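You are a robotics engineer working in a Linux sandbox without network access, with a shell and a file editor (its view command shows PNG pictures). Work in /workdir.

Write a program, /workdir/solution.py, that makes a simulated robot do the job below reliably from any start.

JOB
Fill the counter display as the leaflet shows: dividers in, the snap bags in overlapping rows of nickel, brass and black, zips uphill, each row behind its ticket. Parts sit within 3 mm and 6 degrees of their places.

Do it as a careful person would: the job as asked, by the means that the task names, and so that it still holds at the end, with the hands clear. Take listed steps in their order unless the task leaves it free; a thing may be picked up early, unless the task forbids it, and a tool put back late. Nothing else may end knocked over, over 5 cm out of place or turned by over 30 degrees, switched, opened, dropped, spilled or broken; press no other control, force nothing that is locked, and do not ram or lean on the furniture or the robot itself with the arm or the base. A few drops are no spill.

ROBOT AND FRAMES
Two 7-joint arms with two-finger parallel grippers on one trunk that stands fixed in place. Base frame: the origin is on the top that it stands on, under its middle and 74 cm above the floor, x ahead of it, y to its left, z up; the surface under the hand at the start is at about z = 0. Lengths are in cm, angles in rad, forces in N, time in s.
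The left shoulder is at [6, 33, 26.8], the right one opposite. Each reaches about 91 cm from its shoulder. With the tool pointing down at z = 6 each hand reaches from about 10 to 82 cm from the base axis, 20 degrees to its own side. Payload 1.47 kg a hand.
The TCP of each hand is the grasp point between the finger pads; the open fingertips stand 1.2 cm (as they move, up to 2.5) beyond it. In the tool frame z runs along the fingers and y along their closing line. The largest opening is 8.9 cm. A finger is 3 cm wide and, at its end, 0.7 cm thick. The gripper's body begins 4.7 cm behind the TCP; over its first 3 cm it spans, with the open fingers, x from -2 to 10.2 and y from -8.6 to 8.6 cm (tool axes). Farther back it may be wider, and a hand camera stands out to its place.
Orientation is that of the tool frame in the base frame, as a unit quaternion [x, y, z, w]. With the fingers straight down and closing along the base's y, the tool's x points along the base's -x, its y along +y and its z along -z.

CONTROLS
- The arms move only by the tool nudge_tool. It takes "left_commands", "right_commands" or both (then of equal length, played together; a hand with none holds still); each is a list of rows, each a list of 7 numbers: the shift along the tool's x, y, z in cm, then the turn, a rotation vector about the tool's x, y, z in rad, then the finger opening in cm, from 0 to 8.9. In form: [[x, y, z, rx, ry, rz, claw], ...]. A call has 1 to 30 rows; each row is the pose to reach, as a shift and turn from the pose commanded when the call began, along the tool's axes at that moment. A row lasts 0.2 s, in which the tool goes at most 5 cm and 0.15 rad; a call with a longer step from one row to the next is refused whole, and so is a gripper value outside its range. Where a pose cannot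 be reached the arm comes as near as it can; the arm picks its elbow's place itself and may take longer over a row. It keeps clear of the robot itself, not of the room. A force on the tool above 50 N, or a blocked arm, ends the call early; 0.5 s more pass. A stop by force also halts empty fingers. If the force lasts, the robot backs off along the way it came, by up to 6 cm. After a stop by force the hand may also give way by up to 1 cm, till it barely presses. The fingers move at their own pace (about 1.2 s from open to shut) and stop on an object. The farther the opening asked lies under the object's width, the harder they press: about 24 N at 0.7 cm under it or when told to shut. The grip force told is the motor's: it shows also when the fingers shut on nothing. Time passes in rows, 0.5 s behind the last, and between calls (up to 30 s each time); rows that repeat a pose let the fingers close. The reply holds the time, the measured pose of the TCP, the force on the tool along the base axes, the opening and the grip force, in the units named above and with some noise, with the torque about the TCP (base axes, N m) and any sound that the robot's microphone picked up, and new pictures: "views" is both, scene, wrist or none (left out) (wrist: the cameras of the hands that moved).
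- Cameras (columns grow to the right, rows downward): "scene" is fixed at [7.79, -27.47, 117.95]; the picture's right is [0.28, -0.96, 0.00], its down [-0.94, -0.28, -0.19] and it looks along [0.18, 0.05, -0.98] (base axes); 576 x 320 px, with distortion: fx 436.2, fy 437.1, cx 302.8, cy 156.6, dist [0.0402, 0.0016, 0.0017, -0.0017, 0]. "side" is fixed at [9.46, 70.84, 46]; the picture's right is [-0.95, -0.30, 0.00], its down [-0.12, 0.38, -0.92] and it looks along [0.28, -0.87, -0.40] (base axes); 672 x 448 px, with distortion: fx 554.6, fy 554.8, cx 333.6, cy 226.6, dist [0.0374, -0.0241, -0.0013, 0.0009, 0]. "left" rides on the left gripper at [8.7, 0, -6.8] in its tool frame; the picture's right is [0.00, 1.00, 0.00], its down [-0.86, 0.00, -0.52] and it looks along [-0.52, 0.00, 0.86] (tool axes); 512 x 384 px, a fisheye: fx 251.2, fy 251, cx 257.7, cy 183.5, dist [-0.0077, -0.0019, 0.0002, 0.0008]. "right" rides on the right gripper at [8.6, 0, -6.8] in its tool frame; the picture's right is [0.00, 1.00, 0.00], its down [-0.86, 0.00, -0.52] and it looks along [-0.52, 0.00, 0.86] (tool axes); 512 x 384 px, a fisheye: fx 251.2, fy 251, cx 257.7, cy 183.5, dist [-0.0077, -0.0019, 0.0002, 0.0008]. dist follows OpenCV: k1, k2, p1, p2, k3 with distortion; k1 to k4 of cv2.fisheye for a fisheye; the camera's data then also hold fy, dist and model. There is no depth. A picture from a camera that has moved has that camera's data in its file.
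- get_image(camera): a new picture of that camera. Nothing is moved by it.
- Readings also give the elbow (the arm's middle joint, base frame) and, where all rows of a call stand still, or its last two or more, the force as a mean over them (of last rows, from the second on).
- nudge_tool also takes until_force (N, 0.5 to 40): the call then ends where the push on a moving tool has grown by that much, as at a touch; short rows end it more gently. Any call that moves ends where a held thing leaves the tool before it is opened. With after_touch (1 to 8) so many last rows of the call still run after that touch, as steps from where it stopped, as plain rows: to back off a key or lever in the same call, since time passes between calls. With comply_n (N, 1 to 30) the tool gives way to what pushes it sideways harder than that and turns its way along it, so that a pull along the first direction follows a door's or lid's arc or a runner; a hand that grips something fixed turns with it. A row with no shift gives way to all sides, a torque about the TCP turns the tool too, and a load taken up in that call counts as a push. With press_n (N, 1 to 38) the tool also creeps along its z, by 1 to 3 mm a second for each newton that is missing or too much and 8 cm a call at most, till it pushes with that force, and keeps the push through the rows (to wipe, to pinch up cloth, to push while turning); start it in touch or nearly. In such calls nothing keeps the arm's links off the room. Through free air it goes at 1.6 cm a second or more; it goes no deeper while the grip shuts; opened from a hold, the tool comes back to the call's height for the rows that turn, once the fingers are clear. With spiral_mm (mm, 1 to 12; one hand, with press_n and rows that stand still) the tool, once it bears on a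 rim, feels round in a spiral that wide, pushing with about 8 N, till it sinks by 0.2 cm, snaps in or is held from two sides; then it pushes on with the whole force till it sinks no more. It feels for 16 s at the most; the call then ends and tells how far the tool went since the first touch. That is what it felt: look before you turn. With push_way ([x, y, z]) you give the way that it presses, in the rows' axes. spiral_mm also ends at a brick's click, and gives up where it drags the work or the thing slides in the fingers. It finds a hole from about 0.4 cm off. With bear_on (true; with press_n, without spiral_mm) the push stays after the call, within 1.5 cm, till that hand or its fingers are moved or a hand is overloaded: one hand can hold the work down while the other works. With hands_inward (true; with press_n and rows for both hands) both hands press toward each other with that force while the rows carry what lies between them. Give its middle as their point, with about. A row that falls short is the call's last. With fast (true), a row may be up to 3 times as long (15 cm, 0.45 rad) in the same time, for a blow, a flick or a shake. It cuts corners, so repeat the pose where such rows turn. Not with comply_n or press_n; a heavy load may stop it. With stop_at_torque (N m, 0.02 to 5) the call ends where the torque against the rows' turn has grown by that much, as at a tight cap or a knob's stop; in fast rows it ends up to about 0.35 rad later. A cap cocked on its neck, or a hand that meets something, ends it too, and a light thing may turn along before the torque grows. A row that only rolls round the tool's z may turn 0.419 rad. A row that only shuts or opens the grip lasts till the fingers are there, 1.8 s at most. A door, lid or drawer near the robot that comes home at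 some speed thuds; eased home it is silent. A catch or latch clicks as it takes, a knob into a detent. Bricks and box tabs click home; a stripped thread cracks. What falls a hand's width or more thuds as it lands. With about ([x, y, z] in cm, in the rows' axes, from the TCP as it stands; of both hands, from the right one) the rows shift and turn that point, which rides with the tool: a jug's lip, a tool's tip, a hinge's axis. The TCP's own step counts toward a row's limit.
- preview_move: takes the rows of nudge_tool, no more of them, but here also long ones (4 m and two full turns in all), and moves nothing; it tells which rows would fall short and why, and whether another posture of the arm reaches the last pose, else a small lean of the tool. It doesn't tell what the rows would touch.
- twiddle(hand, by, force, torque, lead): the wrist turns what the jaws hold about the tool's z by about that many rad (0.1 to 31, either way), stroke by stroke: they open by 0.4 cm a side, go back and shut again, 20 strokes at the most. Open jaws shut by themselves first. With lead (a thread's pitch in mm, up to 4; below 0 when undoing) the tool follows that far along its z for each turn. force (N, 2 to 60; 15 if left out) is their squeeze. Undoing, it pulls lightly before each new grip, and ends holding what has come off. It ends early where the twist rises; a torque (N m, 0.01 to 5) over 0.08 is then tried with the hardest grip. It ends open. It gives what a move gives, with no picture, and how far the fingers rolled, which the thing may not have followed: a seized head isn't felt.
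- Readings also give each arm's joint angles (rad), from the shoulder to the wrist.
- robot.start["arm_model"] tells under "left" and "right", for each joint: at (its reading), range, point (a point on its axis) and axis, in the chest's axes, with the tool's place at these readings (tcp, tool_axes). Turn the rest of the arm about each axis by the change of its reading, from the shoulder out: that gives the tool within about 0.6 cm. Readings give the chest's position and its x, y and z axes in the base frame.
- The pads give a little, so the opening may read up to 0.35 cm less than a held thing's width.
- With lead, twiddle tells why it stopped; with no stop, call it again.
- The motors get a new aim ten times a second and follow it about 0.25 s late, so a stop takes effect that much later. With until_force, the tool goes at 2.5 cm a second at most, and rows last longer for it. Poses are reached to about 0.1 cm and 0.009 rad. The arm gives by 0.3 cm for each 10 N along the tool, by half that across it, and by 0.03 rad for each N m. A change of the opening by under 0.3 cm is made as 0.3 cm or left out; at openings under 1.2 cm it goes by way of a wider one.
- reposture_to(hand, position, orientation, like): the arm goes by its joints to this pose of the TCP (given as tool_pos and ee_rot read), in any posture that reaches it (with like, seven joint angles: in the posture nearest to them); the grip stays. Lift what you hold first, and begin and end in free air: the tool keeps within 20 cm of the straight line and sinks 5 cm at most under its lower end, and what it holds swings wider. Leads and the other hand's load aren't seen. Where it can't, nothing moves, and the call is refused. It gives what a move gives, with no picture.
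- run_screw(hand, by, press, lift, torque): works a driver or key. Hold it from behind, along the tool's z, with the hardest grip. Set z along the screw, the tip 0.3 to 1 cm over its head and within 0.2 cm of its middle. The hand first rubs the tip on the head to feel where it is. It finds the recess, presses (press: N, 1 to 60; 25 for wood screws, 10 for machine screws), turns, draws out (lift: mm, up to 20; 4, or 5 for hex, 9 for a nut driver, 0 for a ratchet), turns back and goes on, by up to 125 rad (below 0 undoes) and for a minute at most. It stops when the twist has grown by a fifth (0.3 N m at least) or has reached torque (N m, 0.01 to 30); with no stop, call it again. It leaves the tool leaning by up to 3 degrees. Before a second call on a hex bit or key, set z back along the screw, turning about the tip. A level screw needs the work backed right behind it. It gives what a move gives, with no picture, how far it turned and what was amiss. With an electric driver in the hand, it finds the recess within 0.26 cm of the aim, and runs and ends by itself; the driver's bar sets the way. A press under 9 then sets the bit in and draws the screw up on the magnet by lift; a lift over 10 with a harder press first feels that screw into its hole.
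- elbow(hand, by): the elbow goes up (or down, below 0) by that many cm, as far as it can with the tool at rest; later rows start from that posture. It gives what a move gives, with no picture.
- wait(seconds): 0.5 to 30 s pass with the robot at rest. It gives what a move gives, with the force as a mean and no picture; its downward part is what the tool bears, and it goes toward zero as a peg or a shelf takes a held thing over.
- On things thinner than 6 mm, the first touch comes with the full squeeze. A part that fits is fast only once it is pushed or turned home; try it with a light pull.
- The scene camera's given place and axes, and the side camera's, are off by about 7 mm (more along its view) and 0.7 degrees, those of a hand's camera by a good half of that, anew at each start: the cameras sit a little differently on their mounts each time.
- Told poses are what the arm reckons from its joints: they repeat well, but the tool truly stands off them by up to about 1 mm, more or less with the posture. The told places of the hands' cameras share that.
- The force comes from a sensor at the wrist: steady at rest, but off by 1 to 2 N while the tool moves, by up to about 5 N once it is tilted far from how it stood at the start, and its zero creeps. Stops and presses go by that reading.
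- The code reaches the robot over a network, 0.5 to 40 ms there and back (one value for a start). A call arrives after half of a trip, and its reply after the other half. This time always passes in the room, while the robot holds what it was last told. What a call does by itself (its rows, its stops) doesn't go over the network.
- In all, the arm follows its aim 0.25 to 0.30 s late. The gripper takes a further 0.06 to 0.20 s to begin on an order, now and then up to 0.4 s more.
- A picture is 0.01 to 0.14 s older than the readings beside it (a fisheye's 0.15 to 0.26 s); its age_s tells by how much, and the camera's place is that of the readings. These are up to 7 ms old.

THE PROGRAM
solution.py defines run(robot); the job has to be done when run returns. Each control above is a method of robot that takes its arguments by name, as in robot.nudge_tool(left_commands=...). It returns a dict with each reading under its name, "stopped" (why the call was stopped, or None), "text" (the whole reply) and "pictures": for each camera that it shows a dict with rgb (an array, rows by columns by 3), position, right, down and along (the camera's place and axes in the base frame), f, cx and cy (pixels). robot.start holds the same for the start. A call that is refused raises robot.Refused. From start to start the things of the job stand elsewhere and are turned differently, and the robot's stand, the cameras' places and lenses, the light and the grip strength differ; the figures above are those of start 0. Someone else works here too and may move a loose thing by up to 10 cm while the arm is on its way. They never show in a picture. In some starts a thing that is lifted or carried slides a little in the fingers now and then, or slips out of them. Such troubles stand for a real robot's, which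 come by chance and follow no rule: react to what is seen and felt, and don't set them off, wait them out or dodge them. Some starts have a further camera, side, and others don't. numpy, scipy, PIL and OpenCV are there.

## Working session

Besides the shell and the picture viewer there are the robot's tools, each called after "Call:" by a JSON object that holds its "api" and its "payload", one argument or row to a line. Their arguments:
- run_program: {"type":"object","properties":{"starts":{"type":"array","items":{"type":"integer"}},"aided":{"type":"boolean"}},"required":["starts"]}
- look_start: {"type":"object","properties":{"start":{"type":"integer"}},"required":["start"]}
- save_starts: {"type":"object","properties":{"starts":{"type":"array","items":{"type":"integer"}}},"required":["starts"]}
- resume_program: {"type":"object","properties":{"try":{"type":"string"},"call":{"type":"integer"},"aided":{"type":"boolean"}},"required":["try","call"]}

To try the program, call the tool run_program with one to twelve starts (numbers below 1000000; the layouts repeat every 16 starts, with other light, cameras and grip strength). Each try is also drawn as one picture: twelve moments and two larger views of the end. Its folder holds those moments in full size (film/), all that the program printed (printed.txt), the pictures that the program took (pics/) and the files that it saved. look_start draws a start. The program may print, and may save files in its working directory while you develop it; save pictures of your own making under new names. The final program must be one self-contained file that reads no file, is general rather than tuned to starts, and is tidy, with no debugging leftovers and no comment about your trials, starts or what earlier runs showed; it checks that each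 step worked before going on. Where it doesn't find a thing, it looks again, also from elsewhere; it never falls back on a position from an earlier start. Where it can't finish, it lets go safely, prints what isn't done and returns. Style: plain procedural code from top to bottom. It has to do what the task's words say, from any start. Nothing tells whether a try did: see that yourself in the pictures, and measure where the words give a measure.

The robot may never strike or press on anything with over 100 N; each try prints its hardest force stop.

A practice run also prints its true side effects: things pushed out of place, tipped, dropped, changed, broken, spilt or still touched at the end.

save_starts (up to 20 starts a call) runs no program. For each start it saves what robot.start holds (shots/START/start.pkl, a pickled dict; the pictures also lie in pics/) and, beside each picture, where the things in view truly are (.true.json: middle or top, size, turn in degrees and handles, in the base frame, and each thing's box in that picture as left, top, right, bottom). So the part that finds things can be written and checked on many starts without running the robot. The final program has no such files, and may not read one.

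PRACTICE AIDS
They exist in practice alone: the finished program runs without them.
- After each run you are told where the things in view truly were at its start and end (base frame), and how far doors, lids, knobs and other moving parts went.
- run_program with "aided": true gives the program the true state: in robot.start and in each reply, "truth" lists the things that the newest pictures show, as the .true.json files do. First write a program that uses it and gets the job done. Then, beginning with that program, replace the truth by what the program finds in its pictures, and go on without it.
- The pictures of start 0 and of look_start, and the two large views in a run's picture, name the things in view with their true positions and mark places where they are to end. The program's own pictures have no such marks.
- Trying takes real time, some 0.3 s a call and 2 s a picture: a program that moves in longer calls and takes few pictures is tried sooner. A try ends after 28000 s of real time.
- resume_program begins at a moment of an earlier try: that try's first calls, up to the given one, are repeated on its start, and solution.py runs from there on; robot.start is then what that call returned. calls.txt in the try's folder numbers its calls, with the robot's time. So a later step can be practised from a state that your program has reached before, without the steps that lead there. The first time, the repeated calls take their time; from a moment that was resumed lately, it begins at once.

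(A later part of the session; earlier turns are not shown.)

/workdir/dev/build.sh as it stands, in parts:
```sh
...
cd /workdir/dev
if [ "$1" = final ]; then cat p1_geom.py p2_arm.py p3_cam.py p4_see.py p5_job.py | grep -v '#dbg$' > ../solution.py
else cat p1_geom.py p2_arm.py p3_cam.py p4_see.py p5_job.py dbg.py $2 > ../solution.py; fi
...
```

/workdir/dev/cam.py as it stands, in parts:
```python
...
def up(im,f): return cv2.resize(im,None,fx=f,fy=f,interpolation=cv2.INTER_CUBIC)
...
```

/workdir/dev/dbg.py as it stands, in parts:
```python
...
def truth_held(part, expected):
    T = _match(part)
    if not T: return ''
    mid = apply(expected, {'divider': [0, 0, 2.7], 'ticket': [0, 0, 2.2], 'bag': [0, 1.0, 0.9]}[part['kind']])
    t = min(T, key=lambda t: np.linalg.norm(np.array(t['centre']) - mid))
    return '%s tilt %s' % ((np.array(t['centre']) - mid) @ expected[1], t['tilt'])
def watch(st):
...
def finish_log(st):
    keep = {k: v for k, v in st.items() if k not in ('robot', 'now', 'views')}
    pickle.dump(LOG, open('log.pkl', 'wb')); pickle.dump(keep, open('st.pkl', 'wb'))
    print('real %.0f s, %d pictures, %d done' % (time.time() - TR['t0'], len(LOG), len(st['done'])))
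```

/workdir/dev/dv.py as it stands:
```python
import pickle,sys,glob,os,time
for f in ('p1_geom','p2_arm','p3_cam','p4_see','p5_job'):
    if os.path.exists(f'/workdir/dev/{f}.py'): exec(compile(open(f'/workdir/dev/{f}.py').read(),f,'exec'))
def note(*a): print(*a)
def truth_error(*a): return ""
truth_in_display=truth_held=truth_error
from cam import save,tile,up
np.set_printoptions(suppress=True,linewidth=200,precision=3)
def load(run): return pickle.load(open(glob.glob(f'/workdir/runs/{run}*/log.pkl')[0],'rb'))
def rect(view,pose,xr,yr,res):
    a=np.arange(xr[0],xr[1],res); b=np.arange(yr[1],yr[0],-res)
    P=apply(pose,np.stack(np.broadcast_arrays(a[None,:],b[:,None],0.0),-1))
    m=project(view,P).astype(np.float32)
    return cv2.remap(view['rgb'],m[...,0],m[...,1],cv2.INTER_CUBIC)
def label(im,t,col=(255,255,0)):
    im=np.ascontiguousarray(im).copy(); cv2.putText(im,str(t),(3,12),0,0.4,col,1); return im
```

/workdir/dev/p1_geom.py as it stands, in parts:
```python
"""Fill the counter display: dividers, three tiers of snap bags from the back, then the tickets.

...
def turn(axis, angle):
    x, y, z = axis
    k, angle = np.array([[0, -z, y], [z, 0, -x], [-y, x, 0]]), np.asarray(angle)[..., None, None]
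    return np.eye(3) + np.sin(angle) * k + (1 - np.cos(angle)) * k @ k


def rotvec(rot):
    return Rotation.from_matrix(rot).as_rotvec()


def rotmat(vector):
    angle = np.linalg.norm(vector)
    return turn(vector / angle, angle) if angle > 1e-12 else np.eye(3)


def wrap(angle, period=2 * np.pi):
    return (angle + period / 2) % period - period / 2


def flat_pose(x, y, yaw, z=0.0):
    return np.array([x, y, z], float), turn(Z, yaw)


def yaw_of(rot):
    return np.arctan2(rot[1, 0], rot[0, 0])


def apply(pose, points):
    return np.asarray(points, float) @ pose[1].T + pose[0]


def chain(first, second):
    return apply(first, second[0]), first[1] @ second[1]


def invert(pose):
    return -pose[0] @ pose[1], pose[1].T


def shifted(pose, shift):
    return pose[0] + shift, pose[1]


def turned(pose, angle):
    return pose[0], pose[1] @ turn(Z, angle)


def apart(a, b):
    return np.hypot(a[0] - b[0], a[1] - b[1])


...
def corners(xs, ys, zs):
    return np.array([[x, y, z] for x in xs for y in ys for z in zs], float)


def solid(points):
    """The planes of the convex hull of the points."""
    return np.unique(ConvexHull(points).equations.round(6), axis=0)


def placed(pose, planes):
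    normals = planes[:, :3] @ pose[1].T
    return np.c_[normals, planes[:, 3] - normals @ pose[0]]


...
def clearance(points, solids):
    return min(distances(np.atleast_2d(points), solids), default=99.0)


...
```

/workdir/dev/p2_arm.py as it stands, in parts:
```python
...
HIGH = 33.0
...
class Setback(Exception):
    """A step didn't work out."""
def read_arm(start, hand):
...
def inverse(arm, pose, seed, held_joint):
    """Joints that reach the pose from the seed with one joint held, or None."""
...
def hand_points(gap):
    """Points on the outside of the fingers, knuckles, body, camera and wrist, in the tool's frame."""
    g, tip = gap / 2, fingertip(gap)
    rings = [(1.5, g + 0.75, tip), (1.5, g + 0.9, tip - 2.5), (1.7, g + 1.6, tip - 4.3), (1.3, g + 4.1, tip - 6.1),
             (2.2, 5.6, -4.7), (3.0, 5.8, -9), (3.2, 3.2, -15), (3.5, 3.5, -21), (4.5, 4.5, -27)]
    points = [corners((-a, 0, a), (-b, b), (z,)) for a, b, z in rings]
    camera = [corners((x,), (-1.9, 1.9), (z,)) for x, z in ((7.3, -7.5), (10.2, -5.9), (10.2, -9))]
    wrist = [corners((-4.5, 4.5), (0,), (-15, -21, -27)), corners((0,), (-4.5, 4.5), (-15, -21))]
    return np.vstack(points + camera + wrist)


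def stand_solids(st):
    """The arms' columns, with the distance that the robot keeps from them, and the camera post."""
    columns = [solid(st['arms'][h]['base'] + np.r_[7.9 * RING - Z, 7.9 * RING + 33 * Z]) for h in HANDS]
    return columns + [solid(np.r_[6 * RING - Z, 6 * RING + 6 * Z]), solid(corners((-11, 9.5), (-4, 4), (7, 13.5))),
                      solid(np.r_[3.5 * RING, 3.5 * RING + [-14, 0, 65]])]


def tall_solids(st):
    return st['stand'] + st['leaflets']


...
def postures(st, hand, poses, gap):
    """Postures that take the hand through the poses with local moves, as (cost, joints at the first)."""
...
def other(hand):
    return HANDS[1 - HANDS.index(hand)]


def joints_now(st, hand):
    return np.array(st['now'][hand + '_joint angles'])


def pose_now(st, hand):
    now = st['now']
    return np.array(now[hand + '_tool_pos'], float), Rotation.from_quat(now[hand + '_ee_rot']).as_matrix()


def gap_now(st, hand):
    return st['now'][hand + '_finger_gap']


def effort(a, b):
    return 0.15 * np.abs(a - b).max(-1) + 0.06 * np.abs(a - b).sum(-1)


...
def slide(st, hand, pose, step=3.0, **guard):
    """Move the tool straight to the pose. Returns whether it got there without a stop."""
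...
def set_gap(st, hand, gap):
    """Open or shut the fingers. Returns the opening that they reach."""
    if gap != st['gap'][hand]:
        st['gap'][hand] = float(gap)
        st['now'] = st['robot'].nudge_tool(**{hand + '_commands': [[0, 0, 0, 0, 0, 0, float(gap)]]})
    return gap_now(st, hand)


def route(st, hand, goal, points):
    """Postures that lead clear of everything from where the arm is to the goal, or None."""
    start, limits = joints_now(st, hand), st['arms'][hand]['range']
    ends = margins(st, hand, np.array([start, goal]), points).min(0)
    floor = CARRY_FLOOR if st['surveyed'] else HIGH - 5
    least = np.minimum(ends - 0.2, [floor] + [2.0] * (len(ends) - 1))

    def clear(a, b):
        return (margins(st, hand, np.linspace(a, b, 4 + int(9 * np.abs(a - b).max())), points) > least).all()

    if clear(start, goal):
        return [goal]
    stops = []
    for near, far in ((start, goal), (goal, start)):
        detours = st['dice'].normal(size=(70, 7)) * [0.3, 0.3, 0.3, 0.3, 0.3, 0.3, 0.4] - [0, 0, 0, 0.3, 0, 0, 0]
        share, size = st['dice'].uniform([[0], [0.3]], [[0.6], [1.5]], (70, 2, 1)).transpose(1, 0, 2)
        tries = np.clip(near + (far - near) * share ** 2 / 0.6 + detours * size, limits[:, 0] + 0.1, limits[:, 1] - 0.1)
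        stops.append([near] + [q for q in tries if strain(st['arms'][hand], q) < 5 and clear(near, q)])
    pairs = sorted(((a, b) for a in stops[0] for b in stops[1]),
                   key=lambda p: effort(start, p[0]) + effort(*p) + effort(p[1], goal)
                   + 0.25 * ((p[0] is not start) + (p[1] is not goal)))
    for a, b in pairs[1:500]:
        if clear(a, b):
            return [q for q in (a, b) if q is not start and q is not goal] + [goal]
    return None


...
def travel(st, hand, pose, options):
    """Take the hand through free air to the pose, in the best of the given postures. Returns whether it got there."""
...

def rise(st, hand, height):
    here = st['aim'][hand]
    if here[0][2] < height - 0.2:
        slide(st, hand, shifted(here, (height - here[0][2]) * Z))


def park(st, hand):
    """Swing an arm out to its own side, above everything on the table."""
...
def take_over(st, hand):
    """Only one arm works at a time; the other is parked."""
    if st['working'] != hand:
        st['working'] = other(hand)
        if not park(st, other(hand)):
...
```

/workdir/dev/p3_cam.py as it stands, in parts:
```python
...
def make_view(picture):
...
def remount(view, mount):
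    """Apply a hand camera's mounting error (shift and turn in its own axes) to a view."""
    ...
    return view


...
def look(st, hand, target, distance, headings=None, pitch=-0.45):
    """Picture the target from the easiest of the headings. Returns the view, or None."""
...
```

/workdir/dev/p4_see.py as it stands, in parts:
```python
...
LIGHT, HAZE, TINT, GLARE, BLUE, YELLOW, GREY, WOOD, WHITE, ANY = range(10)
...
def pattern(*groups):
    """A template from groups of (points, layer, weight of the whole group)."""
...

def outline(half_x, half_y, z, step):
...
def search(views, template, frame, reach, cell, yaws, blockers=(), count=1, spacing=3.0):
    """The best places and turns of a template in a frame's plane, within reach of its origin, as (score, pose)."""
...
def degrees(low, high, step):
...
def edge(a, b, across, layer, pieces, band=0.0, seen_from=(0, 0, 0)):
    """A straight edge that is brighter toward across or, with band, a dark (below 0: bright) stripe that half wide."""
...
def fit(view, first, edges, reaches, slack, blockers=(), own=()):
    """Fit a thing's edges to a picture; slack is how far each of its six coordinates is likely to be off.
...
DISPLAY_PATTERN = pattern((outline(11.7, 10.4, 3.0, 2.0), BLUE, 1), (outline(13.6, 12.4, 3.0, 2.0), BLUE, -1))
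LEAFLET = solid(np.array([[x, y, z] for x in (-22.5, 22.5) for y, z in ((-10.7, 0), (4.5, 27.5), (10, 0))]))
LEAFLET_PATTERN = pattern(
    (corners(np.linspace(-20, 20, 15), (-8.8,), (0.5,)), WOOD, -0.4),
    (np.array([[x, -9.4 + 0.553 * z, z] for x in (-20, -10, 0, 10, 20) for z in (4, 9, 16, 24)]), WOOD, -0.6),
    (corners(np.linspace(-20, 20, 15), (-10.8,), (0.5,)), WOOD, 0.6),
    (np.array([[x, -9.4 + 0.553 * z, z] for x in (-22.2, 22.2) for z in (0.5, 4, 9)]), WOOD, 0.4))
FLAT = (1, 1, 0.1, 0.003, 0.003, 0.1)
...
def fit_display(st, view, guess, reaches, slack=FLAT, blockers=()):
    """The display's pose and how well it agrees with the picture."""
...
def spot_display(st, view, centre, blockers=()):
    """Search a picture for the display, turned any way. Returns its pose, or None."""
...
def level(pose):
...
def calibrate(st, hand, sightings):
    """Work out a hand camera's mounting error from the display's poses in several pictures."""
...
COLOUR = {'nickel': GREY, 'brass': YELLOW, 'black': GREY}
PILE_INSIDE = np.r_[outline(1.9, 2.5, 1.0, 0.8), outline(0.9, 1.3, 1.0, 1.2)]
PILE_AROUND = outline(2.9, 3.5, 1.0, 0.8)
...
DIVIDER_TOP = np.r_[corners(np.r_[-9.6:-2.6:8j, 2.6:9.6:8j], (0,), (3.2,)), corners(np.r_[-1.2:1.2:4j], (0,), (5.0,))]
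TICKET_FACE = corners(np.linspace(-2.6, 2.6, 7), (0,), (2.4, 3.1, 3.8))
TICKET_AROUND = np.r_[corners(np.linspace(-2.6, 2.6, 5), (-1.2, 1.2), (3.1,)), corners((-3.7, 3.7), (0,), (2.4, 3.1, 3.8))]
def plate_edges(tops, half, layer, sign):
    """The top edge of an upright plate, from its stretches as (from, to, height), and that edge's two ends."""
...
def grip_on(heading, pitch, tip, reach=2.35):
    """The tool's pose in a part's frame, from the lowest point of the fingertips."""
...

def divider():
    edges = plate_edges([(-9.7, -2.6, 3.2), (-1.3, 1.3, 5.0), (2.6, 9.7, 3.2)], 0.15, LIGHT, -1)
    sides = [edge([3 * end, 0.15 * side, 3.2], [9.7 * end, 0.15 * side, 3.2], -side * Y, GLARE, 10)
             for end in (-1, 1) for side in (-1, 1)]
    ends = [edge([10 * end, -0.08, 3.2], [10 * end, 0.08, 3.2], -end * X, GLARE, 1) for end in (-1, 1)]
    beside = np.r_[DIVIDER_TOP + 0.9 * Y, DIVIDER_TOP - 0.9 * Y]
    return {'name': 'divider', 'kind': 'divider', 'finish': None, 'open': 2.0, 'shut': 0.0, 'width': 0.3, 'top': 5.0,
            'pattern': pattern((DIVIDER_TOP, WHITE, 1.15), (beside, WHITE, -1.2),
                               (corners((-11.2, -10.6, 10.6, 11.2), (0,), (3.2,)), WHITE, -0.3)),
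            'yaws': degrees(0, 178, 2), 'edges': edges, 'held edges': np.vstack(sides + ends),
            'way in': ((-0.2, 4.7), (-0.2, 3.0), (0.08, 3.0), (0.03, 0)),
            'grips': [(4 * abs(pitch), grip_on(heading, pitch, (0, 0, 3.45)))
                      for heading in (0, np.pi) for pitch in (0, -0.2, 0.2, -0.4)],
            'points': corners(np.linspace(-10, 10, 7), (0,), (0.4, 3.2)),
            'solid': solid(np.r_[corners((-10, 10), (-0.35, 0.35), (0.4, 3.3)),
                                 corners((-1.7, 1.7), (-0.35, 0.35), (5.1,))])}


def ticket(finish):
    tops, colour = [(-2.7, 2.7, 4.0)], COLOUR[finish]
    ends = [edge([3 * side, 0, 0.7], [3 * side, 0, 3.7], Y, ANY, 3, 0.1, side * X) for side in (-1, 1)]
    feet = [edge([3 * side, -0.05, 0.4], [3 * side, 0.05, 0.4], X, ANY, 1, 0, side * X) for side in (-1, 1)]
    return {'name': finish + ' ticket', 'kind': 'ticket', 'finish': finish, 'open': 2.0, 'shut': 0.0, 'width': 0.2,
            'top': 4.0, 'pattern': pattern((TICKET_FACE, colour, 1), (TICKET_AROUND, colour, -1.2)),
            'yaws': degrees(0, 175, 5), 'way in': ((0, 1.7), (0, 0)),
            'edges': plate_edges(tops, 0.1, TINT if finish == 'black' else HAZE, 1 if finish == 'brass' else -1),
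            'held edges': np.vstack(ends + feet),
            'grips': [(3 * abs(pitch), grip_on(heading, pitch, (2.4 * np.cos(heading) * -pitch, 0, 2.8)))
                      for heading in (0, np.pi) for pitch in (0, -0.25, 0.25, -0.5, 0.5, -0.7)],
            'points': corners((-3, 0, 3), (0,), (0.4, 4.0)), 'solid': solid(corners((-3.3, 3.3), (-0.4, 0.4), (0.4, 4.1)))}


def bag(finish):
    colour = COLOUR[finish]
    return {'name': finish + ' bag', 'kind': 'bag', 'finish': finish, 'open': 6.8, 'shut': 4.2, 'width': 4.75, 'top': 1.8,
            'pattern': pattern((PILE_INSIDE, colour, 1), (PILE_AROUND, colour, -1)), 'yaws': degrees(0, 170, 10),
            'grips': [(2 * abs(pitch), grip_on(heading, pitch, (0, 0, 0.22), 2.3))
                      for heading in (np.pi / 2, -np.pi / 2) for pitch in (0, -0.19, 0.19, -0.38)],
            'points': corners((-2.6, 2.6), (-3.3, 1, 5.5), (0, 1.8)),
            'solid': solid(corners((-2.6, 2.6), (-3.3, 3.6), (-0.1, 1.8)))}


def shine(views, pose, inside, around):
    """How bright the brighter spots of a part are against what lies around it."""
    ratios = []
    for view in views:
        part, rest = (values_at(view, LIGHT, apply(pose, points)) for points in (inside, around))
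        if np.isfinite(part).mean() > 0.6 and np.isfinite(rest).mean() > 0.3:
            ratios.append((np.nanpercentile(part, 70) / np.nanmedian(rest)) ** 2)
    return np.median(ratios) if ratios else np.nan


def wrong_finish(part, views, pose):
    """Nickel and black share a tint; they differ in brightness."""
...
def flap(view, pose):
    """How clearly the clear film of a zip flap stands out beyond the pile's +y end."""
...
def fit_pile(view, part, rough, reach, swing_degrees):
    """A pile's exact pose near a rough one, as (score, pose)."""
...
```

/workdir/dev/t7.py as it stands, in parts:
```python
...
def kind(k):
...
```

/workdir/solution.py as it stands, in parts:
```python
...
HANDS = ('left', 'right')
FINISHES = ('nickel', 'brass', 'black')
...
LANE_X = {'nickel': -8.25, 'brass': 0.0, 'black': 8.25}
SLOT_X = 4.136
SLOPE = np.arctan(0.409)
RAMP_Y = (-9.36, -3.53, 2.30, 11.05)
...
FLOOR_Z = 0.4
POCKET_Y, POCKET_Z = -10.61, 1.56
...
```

View /workdir/v/a11.png

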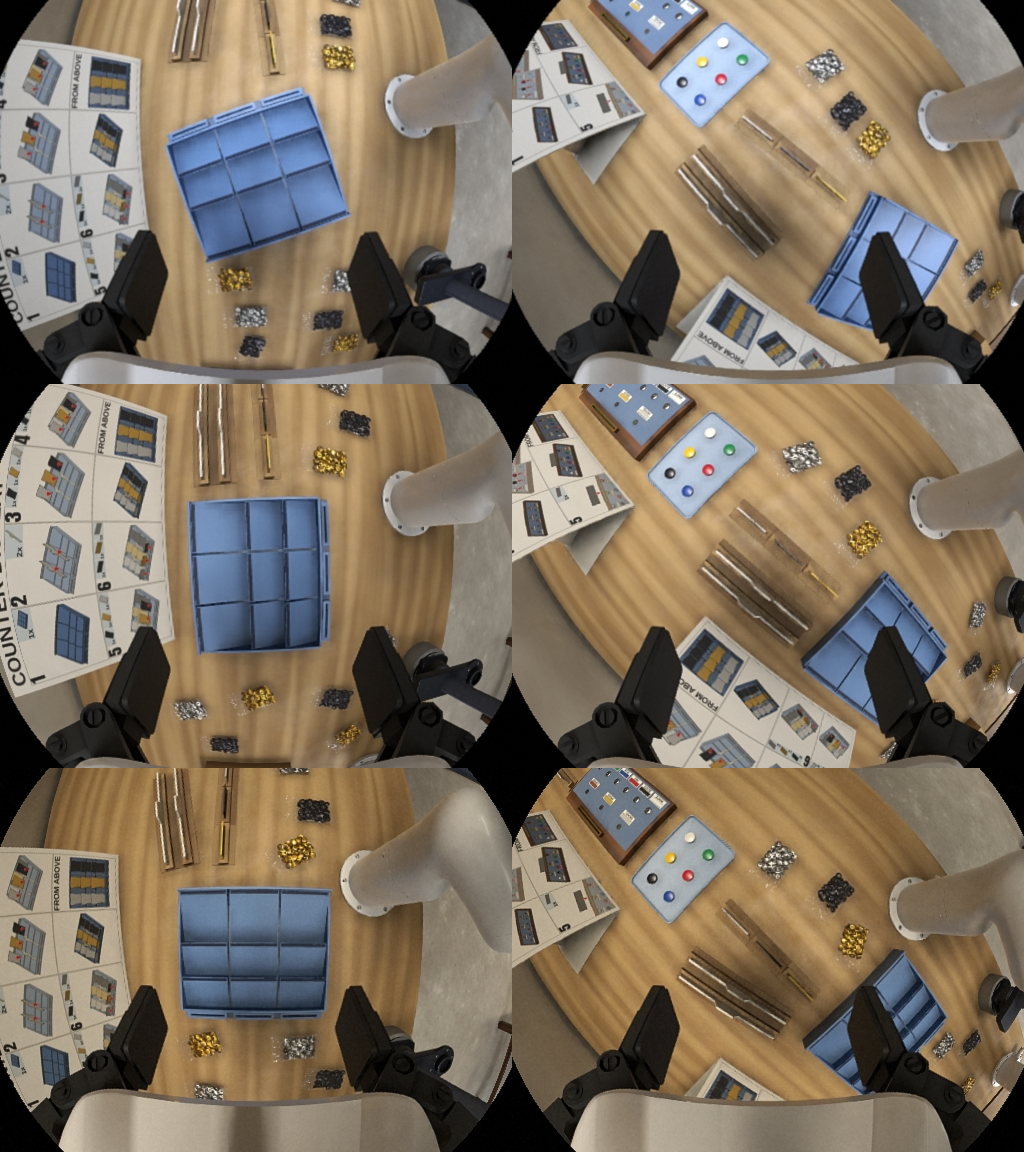

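```bash
cd /workdir/dev; cat > p5_job.py <<'E'
# ---------------------------------------------------------------- looking around

SWEEP = ((0, 0), (4, 28), (4, -28), (-14, 36), (-14, -36), (18, -34), (18, 30), (-16, 0), (0, 52), (0, -52))
HOVER = 7.5


def look_any(st, target, distance, headings=None, pitch=-0.45):
    return (look(st, st['main'], target, distance, headings, pitch)
            or look(st, other(st['main']), target, distance, headings, pitch))


def sweep(st, distance, offsets):
    """Pictures of the table around the display."""
    views = [look_any(st, st['display'][0] + [*offset, 0], distance) for offset in offsets]
    return [view for view in views if view]


def find_display(st):
    """Find the display roughly with the fixed camera, then exactly from above. Returns that view."""
    for attempt in range(3):
        scene = make_view(st['robot'].get_image(camera='scene')['pictures']['scene'])
        found = search([scene], DISPLAY_PATTERN, flat_pose(40, 0, 0), (40, 100), 0.7, degrees(0, 175, 5), (), 2, 15)
        places = [pose[0] for score, pose in found if score > 0.15]
        if attempt == 2:
            places += [np.array([32.0, y, 0]) for y in (0, -25, 25, -50, 50, -75, 75)]
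        for place in places:
            st['main'] = min(HANDS, key=lambda h: apart(place, st['arms'][h]['base']))
            view = look(st, st['main'], place, 42)
            pose = view and spot_display(st, view, place)
            if pose:
                st['display'] = level(pose)
                return view
        take_over(st, HANDS[attempt % 2])
        park(st, HANDS[attempt % 2])
    raise Setback('the display is nowhere to be seen')


def calibrate_hand(st, hand):
    """Picture the display from all sides, to learn how a hand's camera sits on its mount."""
    sightings = []
    for quarter in range(4):
        headings = yaw_of(st['display'][1]) + quarter * np.pi / 2 + np.array([-0.4, 0.4])
        view = look(st, hand, st['display'][0] + 2 * Z, 25, headings, -0.1)
        pose = view and spot_display(st, view, st['display'][0])
        if pose:
            sightings = [s for s in sightings if apart(s[1][0], pose[0]) < 1.5] + [(view, pose)]
            st['display'] = level(pose)
    if len(sightings) < 2:
        raise Setback(f"the {hand} hand's camera can't make out the display")
    calibrate(st, hand, sightings)
    note('calibrated', hand, len(sightings), st['mount'][hand], st['display'][0], np.degrees(yaw_of(st['display'][1])))  #dbg
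    st['calibrated'].append(hand)
    return [view for view, _ in sightings]


def survey(st):
    """Map the table from high up, then calibrate the camera of the hand that is nearer to the display."""
    for hand in HANDS:
        rise(st, hand, HIGH)
    views = [find_display(st), *sweep(st, 44, SWEEP[1:3])]
    beyond = flat_pose(65, st['display'][0][1], 0)
    for score, rough in search(views, LEAFLET_PATTERN, beyond, (25, 90), 0.7, degrees(-150, -30, 3), (), 2, 35):
        note('leaflet %.2f' % score, rough[0], np.degrees(yaw_of(rough[1])))  #dbg
        if score > 0.55:
            exact = search(views, LEAFLET_PATTERN, rough, 2, 0.25, degrees(-4, 4, 1))[0][1]
            st['leaflets'].append(placed(exact, LEAFLET))
    st['surveyed'] = True
    views += calibrate_hand(st, st['main'])
    st['views'] = [remount(view, st['mount'][view['hand']]) for view in views]


def is_loose(st, pose):
    """Whether a place lies on the open table."""
    local = apply(invert(st['display']), pose[0])
    return (abs(local[0]) > 13 or abs(local[1]) > 12) and clearance(pose[0] + Z, tall_solids(st)) > 0.3


def candidates(st, part, views, centre, reach, count):
    """Places on the open table that look like the part, as (score, pose), the best first."""
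    found = search(views, part['pattern'], flat_pose(*centre[:2], 0), reach, 0.2, part['yaws'], tall_solids(st), count)
    found = [(score - 0.3 * wrong_finish(part, views, pose), pose) for score, pose in found if is_loose(st, pose)]
    return sorted([f for f in found if f[0] > 0.42], key=lambda f: -f[0])


def guesses(st, part):
    """Likely places of a part: from the first pictures of the table, then from new ones."""
    taken = [placed(pose, kind['solid']) for kind, pose in st['emptied']]
    found = [f for f in candidates(st, part, st['views'], st['display'][0], (36, 60), 24)
             if clearance(f[1][0] + Z, taken) > 0.8]
    note('guesses', part['name'], ['%.2f (%.0f,%.0f)' % (s, *p[0][:2]) for s, p in found[:5]])  #dbg
    yield from [pose for kind, pose in st['emptied'][::-1] if kind['kind'] == part['kind'] == 'ticket'][:1]
    yield from [pose for score, pose in found[:3] if score > 0.7 * found[0][0]]
    for offset in SWEEP:
        for view in sweep(st, 34, [offset]):
            found = candidates(st, part, [view], view['camera'][0], 26, 12)
            note('sweep', offset, ['%.2f (%.0f,%.0f)' % (s, *p[0][:2]) for s, p in found[:5]])  #dbg
            yield from [pose for _, pose in found[:2]]


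def refine(part, view, rough, reach):
    """A standing or lying part's exact pose near a rough one, or None if it isn't there."""
    if part['kind'] == 'bag':
        score, pose = fit_pile(view, part, rough, reach, 12)
        note('  pile %.2f' % score, pose[0], truth_error(part, pose))  #dbg
        return pose if score > 0.3 else None
    score, rough = search([view], part['pattern'], rough, reach, 0.1, degrees(-6, 6, 1))[0]
    pose, share, count = fit(view, rough, part['edges'], (6, 4, 2), (0.5, 0.5, 0.03, 0.002, 0.002, 0.05))
    note('  plate %.2f %.2f %d' % (score, share, count), pose[0], truth_error(part, pose))  #dbg
    return level(pose) if score > 0.4 and share > 0.6 and count >= 3 else None


def inspect(st, part, guess):
    """Look closely at a likely place. Returns the part's pose, with a bag's zip toward +y, or None."""
    distance, pitch, slants = part['look']
    headings = [yaw_of(guess[1]) + half + slant for half in (0, np.pi) for slant in slants]
    for _ in range(3):
        view = look_any(st, guess[0] + Z, distance, headings, pitch) or look_any(st, guess[0] + Z, distance + 7)
        found = candidates(st, part, [view], guess[0], 13, 8) if view else []
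        found.sort(key=lambda f: apart(f[1][0], guess[0]) / 40 - f[0])
        poses = (refine(part, view, rough, 0.6) for _, rough in found[:3])
        pose = next((pose for pose in poses if pose and not wrong_finish(part, [view], pose)), None)
        if pose is None or part['kind'] != 'bag':
            return pose
        ahead, behind = flap(view, pose), flap(view, turned(pose, np.pi))
        note('  flap %.3f %.3f shine %.2f' % (ahead, behind, shine([view], pose, PILE_INSIDE, outline(3.1, 3.7, 1.0, 0.8))))  #dbg
        if max(ahead, behind) > 0.012 and max(ahead, behind) > 2.5 * min(ahead, behind):
            return pose if ahead > behind else turned(pose, np.pi)
        used = np.arctan2(-view['tool'][1][1, 0], -view['tool'][1][0, 0])
        guess, headings = pose, [h for h in headings if abs(wrap(h - used)) > 0.1]
    return None


def track_display(st, view, blockers=()):
    """Bring the display's pose up to date from a picture. Returns whether the picture showed it."""
    pose, share = fit_display(st, view, level(st['display']), (7, 4, 2), FLAT, blockers)
    if share < 0.65:
        pose = spot_display(st, view, st['display'][0], blockers)
    note('  display %.2f' % share, pose and pose[0], pose and np.degrees(yaw_of(pose[1])).round(2))  #dbg
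    if pose:
        st['display'] = pose
    return pose is not None


# ---------------------------------------------------------------- picking and placing

def reach_for(st, hand, pose, gap, floor):
    """Postures in which the hand can come straight down to the pose with its camera above the floor's height."""
    if apply(pose, [10.2, 0, -5.9])[2] < floor:
        return []
    return postures(st, hand, [shifted(pose, HOVER * Z), pose], gap)


def choose(st, part, source, targets, grips):
    """The easiest way to take a part to one of the targets, as (hand, grip, postures at the source, target)."""
    best, least = None, np.inf
    ways = [(penalty + 3 * (hand != st['main']), hand, grip) for hand in HANDS for penalty, grip in grips]
    for penalty, hand, grip in sorted(ways, key=lambda w: w[0]):
        if penalty > least:
            break
        picks = reach_for(st, hand, chain(source, grip), part['open'], part['camera floor'])
        for extra, target in targets:
            if not picks or penalty + picks[0][0] + extra > least:
                continue
            puts = reach_for(st, hand, chain(chain(st['display'], target), grip), part['release'], 5.3)
            for pick, put in ((a, b) for a in picks for b in puts):
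                cost = penalty + extra + pick[0] + put[0] + effort(pick[1], put[1])
                if cost < least:
                    best, least = (hand, grip, [(p[0] + (p is not pick), p[1]) for p in picks], target), cost
    return best


def lower(st, hand, goal, force):
    """Go down gently till something firm is in the way. Returns how far the hand stays above the goal."""
    short = np.inf
    for _ in range(4):
        arrived = slide(st, hand, goal, 0.4, until_force=force)
        before, short = short, st['aim'][hand][0][2] - goal[0][2]
        note('  lower short %.2f' % short, st['now'][hand + '_contact_force']) if not arrived else 0  #dbg
        if arrived or short < 0.3 or before - short < 0.25:
            break
    return short


def let_go(st, hand, gap):
    """Open the fingers and draw the hand up."""
    st['load'] = None
    set_gap(st, hand, gap)
    rise(st, hand, st['aim'][hand][0][2] + HOVER + 1, 1.5)


def held_pose(part, view, hold):
    """A plate's pose in the hand as the picture shows it; it can only have slid down."""
    expected = chain(view['tool'], hold)
    for sag in (2.0, 0.02):
        pose, share, count = fit(view, expected, part['held edges'], (9, 5, 3, 2), (0.4, 0.1, sag, 0.003, 0.003, 0.02))
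        if -1.8 < pose[0][2] - expected[0][2] < 0:
            break
    note('  held %.2f %d' % (share, count), chain(invert(expected), pose)[0], np.degrees(rotvec(chain(invert(expected), pose)[1])), view['gap'], 'TRUE', truth_held(part, expected))  #dbg
    if share < 0.6 or count < 2:
        raise Setback(f"the {part['name']} doesn't sit straight in the fingers")
    return chain(invert(view['tool']), pose)


def pick(st, part, hand, source, grip, options, opening):
    """Grasp and lift a part. Returns its pose in the hand."""
    take_over(st, hand)
    set_gap(st, hand, opening)
    if not travel(st, hand, shifted(chain(source, grip), HOVER * Z), options):
        raise Setback(f"the hand can't get to the {part['name']}")
    seen = refine(part, snap(st, hand), source, 1.0)
    if seen is None:
        raise Setback(f"the {part['name']} is no longer where it was")
    if part['kind'] == 'bag' and apart(seen[0], source[0]) < 0.7:
        seen = chain(source, (apply(invert(source), seen[0]) * X, np.eye(3)))
    at = chain(seen, grip)
    if lower(st, hand, at, 5) > 0.6 or abs(set_gap(st, hand, part['shut']) - part['width']) > part['width'] / 10 + 0.1:
        note('  missed', gap_now(st, hand))  #dbg
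        let_go(st, hand, opening)
        raise Setback(f"the fingers missed the {part['name']}")
    note('  gripped', gap_now(st, hand), st['now'][hand + '_grip_force'], st['now'][hand + '_contact_force'])  #dbg
    hold = invert(grip)
    st['emptied'].append((part, seen))
    st['load'] = {**part, 'from': st['aim'][hand], 'points': apply(hold, part['points']),
                  'least gap': gap_now(st, hand) - min(0.35, part['width'] / 2)}
    slide(st, hand, shifted(st['aim'][hand], 1.5 * Z), 0.5)
    rise(st, hand, at[0][2] + HOVER + 0.5)
    if part['kind'] == 'bag':
        view = snap(st, hand)
        score, pose = fit_pile(view, part, chain(view['tool'], hold), (0.1, 2.5), 0)
        shift = apply(invert(chain(view['tool'], hold)), pose[0])[1] if score > 0.15 else 0.0
        note('  held %.2f %.2f' % (score, shift), view['gap'], 'TRUE', truth_held(part, chain(view['tool'], hold)))  #dbg
        if abs(shift) > 1.3:
            raise Setback(f"the {part['name']} hangs off its middle")
        hold = chain(hold, (shift * Y, np.eye(3)))
    return hold


def hover(st, part, hand, hold, target, heights):
    """Bring a held part over its target step by step, by pictures of both. Returns the tool's pose at the target."""
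    seen, heights = hold, list(heights)
    at = chain(chain(st['display'], target), invert(hold))
    for _ in range(len(heights) + 3):
        if apart(at[0], st['aim'][hand][0]) > 1.5 or np.linalg.norm(rotvec(at[1].T @ st['aim'][hand][1])) > 0.1:
            rise(st, hand, at[0][2] + HOVER)
            if not travel(st, hand, shifted(at, HOVER * Z), reach_for(st, hand, at, part['release'], 0)):
                raise Setback(f"the {part['name']} can't be brought to its place")
        elif slide(st, hand, shifted(at, heights[0] * Z), 1.5) and len(heights) == 1:
            return at
        else:
            heights = heights[1:] or heights
        view = snap(st, hand)
        seen = hold if part['kind'] == 'bag' else held_pose(part, view, hold)
        if not track_display(st, view, [placed(chain(view['tool'], seen), part['solid'])]):
            raise Setback('the display is out of sight')
        seat = apply(st['display'], target[0]), level(st['display'])[1] @ target[1]
        at = chain(seat, invert(seen))
    raise Setback('the display keeps moving')


def insert(st, part, hand, hold, target):
    """Lower a plate into its slot."""
    top = part['way in'][0][1]
    for shift in [(0, 0), (0, 0), (0, 0.1), (0, -0.1), (0.15, 0), (-0.15, 0)]:
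        at = hover(st, part, hand, hold, chain(target, ([*shift, 0], np.eye(3))), (top + 0.8, top))
        least = 2.85 - apply(at, hand_points(part['width']))[:, 2].min()
        way = [shifted(at, st['display'][1] @ [0, back, max(height, least)]) for back, height in part['way in']]
        if all(lower(st, hand, goal, 3.5) < allowed for goal, allowed in zip(way, part['allowed'])):
            return
        note('  insert failed', shift)  #dbg
        slide(st, hand, shifted(st['aim'][hand], (at[0][2] + top + 0.8 - st['aim'][hand][0][2]) * Z), 0.5)
    raise Setback(f"the {part['name']} won't go into its slot")


def deliver(st, part, hand, hold, target):
    if part['kind'] != 'bag':
        insert(st, part, hand, hold, target)
    elif lower(st, hand, hover(st, part, hand, hold, target, (4.0,)), 4) > 1.5:
        raise Setback(f"something is in the way of the {part['name']}")
    let_go(st, hand, part['release'])


def set_down(st, hand, pose):
    """Put the load down with the tool at the pose or, if the hand can't get there, right below it."""
    load = st['load']
    rise(st, hand, pose[0][2] + HOVER)
    if not travel(st, hand, shifted(pose, HOVER * Z), reach_for(st, hand, pose, load['release'], 0)):
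        pose = shifted(st['aim'][hand], (pose[0][2] - st['aim'][hand][0][2]) * Z)
    lower(st, hand, pose, 4)
    let_go(st, hand, load['release'])


def misfit(st, part, view, spot):
    """How far a part sits from its spot in the display: sideways, lengthways and turned."""
    expected = chain(st['display'], spot)
    if part['kind'] == 'bag':
        score, pose = fit_pile(view, part, expected, 1.2, 14)
    else:
        pose, score, _ = fit(view, expected, part['edges'], (6, 4, 2), (0.3, 0.3, 0.3, 0.01, 0.02, 0.03))
    shift, rot = chain(invert(expected), pose)
    note('  misfit %.2f' % score, shift, np.degrees(rotvec(rot)), 'TRUE', truth_in_display(part, spot))  #dbg
    return score, shift, rot


def fill(st, part, spots):
    """Fetch a part and put it on one of the spots, given as (cost, pose in the display's frame)."""
    targets = [(cost, chain(spot, (part['lead'] * Y, np.eye(3)))) for cost, spot in spots]
    for guess in guesses(st, part):
        for attempt in range(4):
            source = inspect(st, part, guess)
            if source is None:
                break
            if part['kind'] == 'ticket' and source[1][:, 1] @ source[0] < 0:
                source = turned(source, np.pi)
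            guess = source
            plan = choose(st, part, source, targets, part['grips'])
            note(part['name'], 'at', source[0], 'plan', plan and (plan[0], plan[1][1][:, 2], plan[2][0][1]))  #dbg
            if plan is None:
                break
            hand, grip, options, target = plan
            try:
                if hand not in st['calibrated']:
                    calibrate_hand(st, hand)
                hold = pick(st, part, hand, source, grip, options, part['open'])
                deliver(st, part, hand, hold, target)
            except Setback as reason:
                note('SETBACK', reason)  #dbg
                if st['load']:
                    set_down(st, hand, st['load']['from'])
                continue
            spot = chain(target, (-part['lead'] * Y, np.eye(3)))
            st['done'].append((part, spot))
            view = snap(st, hand)
            track_display(st, view)
            misfit(st, part, view, spot)
            return
    raise Setback(f"no {part['name']} can be found and reached")


def bag_spot(finish, tier):
    rot = turn(X, SLOPE)
    return np.array([LANE_X[finish], RAMP_Y[tier], FLOOR_Z]) + rot @ [0, 3.5, 0.12], rot


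def begin(robot):
    start = robot.start
    st = {'robot': robot, 'now': start, 'arms': {h: read_arm(start, h) for h in HANDS}, 'leaflets': [], 'done': [],
          'emptied': [], 'calibrated': [], 'surveyed': False, 'working': None, 'load': None,
          'gap': dict.fromkeys(HANDS, 8.9), 'mount': {h: np.zeros(6) for h in HANDS}, 'dice': np.random.default_rng(0)}
    st['aim'] = {h: pose_now(st, h) for h in HANDS}
    st['lens'] = {h: chain(invert(st['aim'][h]), make_view(start['pictures'][h])['told']) for h in HANDS}
    st['stand'] = stand_solids(st)
    return st


def divider_spots(st):
    free = [x for x in (-SLOT_X, SLOT_X) if all(abs(spot[0][0] - x) > 1 for _, spot in st['done'])]
    return [(0, flat_pose(x, 0.9, yaw, 0.2)) for x in free for yaw in (np.pi / 2, -np.pi / 2)]


def ticket_spots(finish):
    return [(4 * half, flat_pose(LANE_X[finish], POCKET_Y, half * np.pi)) for half in (0, 1)]


def run(robot):
    st = begin(robot)
    watch(st)  #dbg
    try:
        survey(st)
        for _ in range(2):
            fill(st, divider(), divider_spots(st))
        for tier in (2, 1, 0):
            for finish in FINISHES:
                fill(st, bag(finish, tier), [(0, bag_spot(finish, tier))])
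        for finish in ('brass', 'black', 'nickel'):
            fill(st, ticket(finish), ticket_spots(finish))
        park(st, st['working'])
    except Setback as reason:
        print('Not finished:', reason)
    finally:  #dbg
        finish_log(st)  #dbg


E
python3 - <<'E'
s=open('p2_arm.py').read()
s=s.replace('''def rise(st, hand, height):
    here = st['aim'][hand]
    if here[0][2] < height - 0.2:
        slide(st, hand, shifted(here, (height - here[0][2]) * Z))''','''def rise(st, hand, height, step=3.0):
    here = st['aim'][hand]
    if here[0][2] < height - 0.2:
        slide(st, hand, shifted(here, (height - here[0][2]) * Z), step)''')
s=s.replace("(1.5, g + 0.9, tip - 2.5), (1.7, g + 1.6, tip - 4.3)","(1.7, g + 1.6, tip - 3.7)")
open('p2_arm.py','w').write(s)
s=open('p4_see.py').read()
a=s.index("def divider():"); b=s.index("def shine(")
s=s[:a]+'''def divider():
    sides = [edge([3 * end, 0.15 * side, 3.2], [9.7 * end, 0.15 * side, 3.2], -side * Y, GLARE, 10)
             for end in (-1, 1) for side in (-1, 1)]
    ends = [edge([10 * end, -0.08, 3.2], [10 * end, 0.08, 3.2], -end * X, GLARE, 1) for end in (-1, 1)]
    beside = np.r_[DIVIDER_TOP + 0.9 * Y, DIVIDER_TOP - 0.9 * Y]
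    beyond = corners((-11.2, -10.6, 10.6, 11.2), (0,), (3.2,))
    return {'name': 'divider', 'kind': 'divider', 'finish': None,
            'pattern': pattern((DIVIDER_TOP, WHITE, 1.15), (beside, WHITE, -1.2), (beyond, WHITE, -0.3)),
            'yaws': degrees(0, 178, 2), 'look': (21, -0.45, (0.35, -0.35)),
            'edges': plate_edges([(-9.7, -2.6, 3.2), (-1.3, 1.3, 5.0), (2.6, 9.7, 3.2)], 0.15, LIGHT, -1),
            'held edges': np.vstack(sides + ends),
            'grips': [(4 * abs(pitch), grip_on(heading, pitch, (0, 0, 3.4)))
                      for heading in (0, np.pi) for pitch in (0, -0.2, 0.2, -0.4)],
            'open': 2.0, 'shut': 0.0, 'width': 0.3, 'release': 1.4, 'camera floor': 6.2, 'lead': 0,
            'way in': ((-0.2, 4.5), (-0.2, 2.9), (0.08, 2.9), (0.03, -0.15)), 'allowed': (0.4, 0.4, 0.4, 1.0),
            'points': corners(np.linspace(-10, 10, 7), (0,), (0.4, 3.2)),
            'solid': solid(np.r_[corners((-10, 10), (-0.35, 0.35), (0.4, 3.3)),
                                 corners((-1.7, 1.7), (-0.35, 0.35), (5.1,))])}


def ticket(finish):
    colour = COLOUR[finish]
    ends = [edge([3 * side, 0, 0.7], [3 * side, 0, 3.7], Y, ANY, 3, 0.1, side * X) for side in (-1, 1)]
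    feet = [edge([3 * side, -0.05, 0.4], [3 * side, 0.05, 0.4], X, ANY, 1, 0, side * X) for side in (-1, 1)]
    return {'name': finish + ' ticket', 'kind': 'ticket', 'finish': finish,
            'pattern': pattern((TICKET_FACE, colour, 1), (TICKET_AROUND, colour, -1.2)),
            'yaws': degrees(0, 175, 5), 'look': (21, 0.0, (1.1, 1.57, 2.05)),
            'edges': plate_edges([(-2.7, 2.7, 4.0)], 0.1, TINT if finish == 'black' else HAZE, 1 if finish == 'brass' else -1),
            'held edges': np.vstack(ends + feet),
            'grips': [(3 * abs(pitch), grip_on(heading, pitch, (2.4 * np.cos(heading) * -pitch, 0, 2.8)))
                      for heading in (0, np.pi) for pitch in (0, -0.25, 0.25, -0.5, 0.5, -0.7)],
            'open': 2.0, 'shut': 0.0, 'width': 0.2, 'release': 1.3, 'camera floor': 5.6, 'lead': 0,
            'way in': ((0, 1.8), (0, -0.1)), 'allowed': (0.4, 0.55),
            'points': corners((-3, 0, 3), (0,), (0.4, 4.0)),
            'solid': solid(corners((-3.3, 3.3), (-0.4, 0.4), (0.4, 4.1)))}


def bag(finish, tier=0):
    """Beside the dividers' tabs, the fingers must lean toward the bag's foot for the knuckles to stay clear."""
    colour = COLOUR[finish]
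    leans = (0.19, 0.36, 0.52) if tier else (0.19, 0.36, 0.52, 0)
    return {'name': finish + ' bag', 'kind': 'bag', 'finish': finish,
            'pattern': pattern((PILE_INSIDE, colour, 1), (PILE_AROUND, colour, -1)),
            'yaws': degrees(0, 170, 10), 'look': (18, -0.45, (0.8, 1.57, 2.35)),
            'grips': [(12 * (lean - 0.19) ** 2, grip_on(side * np.pi / 2, -side * lean, (0, 0, 0.25), 2.3))
                      for side in (1, -1) for lean in leans],
            'open': 6.8, 'shut': 4.15, 'width': 4.8, 'release': 5.4, 'camera floor': 6.2, 'lead': 1.0,
            'points': corners((-2.6, 2.6), (-3.3, 1, 5.5), (0, 1.8)),
            'solid': solid(corners((-2.6, 2.6), (-3.3, 3.6), (-0.1, 1.8)))}


'''+s[b:]
open('p4_see.py','w').write(s)
E
cat > fake.py <<'E'
exec(open('/workdir/dev/dv.py').read())
import json
def truth_of(k):
    T=[]
    for f in glob.glob(f'/workdir/shots/{k}/pics/*.true.json'):
        for t in json.load(open(f))['things']:
            if not any(u['name']==t['name'] and u['centre']==t['centre'] for u in T): T.append(t)
    return T
def tp(t): return flat_pose(*t['centre'][:2],np.radians(t['yaw']))
class Fake:
    class Refused(Exception): pass
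    def __init__(s,k): s.start=pickle.load(open(f'/workdir/shots/{k}/start.pkl','rb')); s.now=dict(s.start); s.now['stopped']=None; s.n=0; s.t=0
    def put(s,h,q,P):
        s.now=dict(s.now); s.now[h+'_joint angles']=list(q); s.now[h+'_tool_pos']=P[0]; s.now[h+'_ee_rot']=Rotation.from_matrix(P[1]).as_quat(); return s.now
    def reposture_to(s,hand,position,like,orientation):
        s.n+=1; s.t+=1+np.abs(np.array(like)-s.now[hand+'_joint angles']).max()*0.8
        return s.put(hand,like,(np.array(position),Rotation.from_quat(orientation).as_matrix()))
    def nudge_tool(s,left_commands=None,right_commands=None,**k):
        h='left' if left_commands else 'right'; r=(left_commands or right_commands)[-1]
        P=chain(pose_now({'now':s.now},h),(np.array(r[:3]),rotmat(np.array(r[3:6]))))
        q0=np.array(s.now[h+'_joint angles']); q=inverse(s.st['arms'][h],P,q0,4 if abs(q0[4])>1.6 else 2)
        s.put(h,q0 if q is None else q,P); s.now[h+'_finger_gap']=r[6]; return s.now
    def preview_move(s,**k): return {'text':'ok'}
def setup(k):
    R=Fake(k); st=begin(R); R.st=st; T=truth_of(k)
    D=[t for t in T if t['name']=='counter display'][0]; st['display']=tp(D)
    st['main']=min(HANDS,key=lambda h:apart(D['centre'],st['arms'][h]['base']))
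    st['leaflets']=[placed(tp(t),LEAFLET) for t in T if t['name']=='counter display leaflet']
    st['surveyed']=True
    return R,st,T
def snap(st,hand): return {'tool':st['aim'][hand]}
E
cat > t9.py <<'E'
exec(open('fake.py').read())
def note(*a): pass
for k in map(int,sys.argv[1:]):
    R,st,T=setup(k); t0=time.time(); out=[]
    for h in HANDS: rise(st,h,HIGH)
    jobs=[(divider(),'row divider',None)]*2+[(bag(f,t),f+' snap bag',[(0,bag_spot(f,t))]) for t in (2,1,0) for f in FINISHES]+[(ticket(f),f+' ticket',ticket_spots(f)) for f in ('brass','black','nickel')]
    for part,name,spots in jobs:
        spots=spots or divider_spots(st)
        targets=[(c,chain(s,(part['lead']*Y,np.eye(3)))) for c,s in spots]
        C=[t for t in T if t['name']==name and not t.get('used')]
        if not C: out.append('?'+name); continue
        msg=''
        for t in C:
            src=tp(t)
            if part['kind']=='divider': src=turned(src,np.pi/2)
            if part['kind']=='bag': src=chain(src,(-0.97*Y,np.eye(3)))
            d,p,sl=part['look']
            if not look_any(st,src[0]+Z,d,[yaw_of(src[1])+a+b for a in (0,np.pi) for b in sl],p): msg+='[nolook]'
            plan=choose(st,part,src,targets,part['grips'])
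            if plan: break
        if not plan:
            b=st['arms'][st['main']]['base']; t['used']=1
            canpick=[h for h in HANDS for _,g in part['grips'] if reach_for(st,h,chain(src,g),part['open'],part['camera floor'])]
            out.append('\n   NOPLAN %s r=%.1f az=%.0f yaw=%.0f pickable %s\n'%(name,apart(src[0],b),np.degrees(np.arctan2(*(src[0]-b)[1::-1])),t['yaw'],canpick)); continue
        t['used']=1
        hand,grip,options,target=plan
        set_gap(st,hand,part['open'])
        if not travel(st,hand,shifted(chain(src,grip),HOVER*Z),options): msg+='[NOPICKROUTE]'
        q1=joints_now(st,hand); set_gap(st,hand,part['width'])
        st['load']={**part,'points':apply(invert(grip),part['points']),'least gap':0}
        at=chain(chain(st['display'],target),grip)
        if not travel(st,hand,shifted(at,HOVER*Z),reach_for(st,hand,at,part['release'],0)): msg+='[NOPUTROUTE]'
        q2=joints_now(st,hand); st['load']=None; st['done'].append((part,target))
        out.append('%s%s%.0f%s%s%s'%(part['kind'][0],hand[0],np.degrees(np.arccos(-grip[1][2,2])),'F' if abs(q1[4])>1.7 else '-','F' if abs(q2[4])>1.7 else '-',msg))
    print(k,'%.0fs'%(time.time()-t0),'swings',R.n,'%.0f'%R.t,' '.join(out),flush=True)
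E
(python3 t9.py 0 1 2 3 4 5 6 7 > /tmp/a.txt 2>&1 & python3 t9.py 8 9 10 11 12 13 14 15 > /tmp/b.txt 2>&1; wait); cat /tmp/a.txt /tmp/b.txt
```

```text
0 3s swings 57 113 dr0-- dr0-- br21-- br21-- br21-F br21-- br21-- br11-F br21-F br11FF br21-F tr0-F tr40-- tr0-F
1 2s swings 54 115 dr0-- dr0-- br11-- br11-- br11-- br11-- br11-- br11-- br11-- br11F- br11-- tr0-- tr0-- tr0--
2 2s swings 51 113 dr0-- dr0-- br11-- br11-- br11-- br11-- br11-- br11-- br11-- br11F- br11-- tr0-- tr0-- tr0--
3 2s swings 51 110 dl0-- dl0-- bl11-- bl21-- bl21-- bl11-- bl21-- bl11-F 
   NOPLAN nickel snap bag r=12.1 az=-90 yaw=91 pickable []
 bl11F- bl11FF tl0FF tl0FF tl0--
4 3s swings 54 131 dr0-- dr0-F br11-- br11-- br11-F br11-- br11-- br11-- br11-- br11F- br11F- tr0-- tr0-- tr0--
5 3s swings 54 120 dr0-- dr0-- br11FF br21-- br11-F br21-- br21-- br21-F br21-- br11FF br21FF tr14-- tr0-F tr0--
6 2s swings 47 95 dr0-- dr0-- br30-- br11FF br11FF br21-- br21-- br21-- br11-F 
   NOPLAN brass snap bag r=12.4 az=-17 yaw=161 pickable []
 br21FF tr14-- tr0-F tr0--
7 3s swings 57 121 dr0-- dr0-- br21-- br21-- br11-F br21-- br21-- br21-F br21F- br0FF br21-F tr14-- tr0-F tr0--
8 2s swings 49 106 dr0-- dr0-- br21-- br21-- br11-F br21-- br21-- br21-F br11FF br11FF br11-F tr14-- tr0-F tr0--
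9 2s swings 51 107 dr0-- dr0-- br21-- br21-- br11-F br11FF br21-- br11-F 
   NOPLAN nickel snap bag r=28.0 az=80 yaw=-49 pickable []
 br11FF br21FF tr14-- tr0-F tr0--
10 3s swings 49 111 dr0-- dr11-- br11FF br21-- br11FF br21-- br21-- br11-F br11-F br21FF 
   NOPLAN black snap bag r=23.0 az=-48 yaw=89 pickable ['right', 'right', 'right', 'right', 'right', 'right']
 tr14-- tr29-- tr0--
11 3s swings 56 127 dr0-- dr0-- br11FF br11-F br21-F br21-- br21-- br11-F br11-F br21FF br30-F tr0-F tr40-- tr0-F
12 2s swings 51 126 dr0-- dr0-- br11-- br11-- br11-- br11-- br11-- br11-- br11-- br0F- br11-- tr0-- tr0-- tr0--
13 3s swings 51 108 dr0-- dr11-- br21-- br21-- br11-F br21-- br11FF br21-F br11-F br11FF 
   NOPLAN black snap bag r=19.7 az=-48 yaw=-86 pickable ['right', 'right', 'right', 'right', 'right', 'right']
 tr29-- tr29-- tr0-F
14 3s swings 52 115 dr0-- dr0-- br11FF br11FF br21-F br21-- br21-- br11-F br11-F br21FF br11-F tr0-F tr40-- tr0--
15 2s swings 51 101 dr0-- dr0-- br11-- br11-- br11-- br11-- br11-- br11-- br11-- br11-- br21-- tr0-- tr0-- tr0--
```

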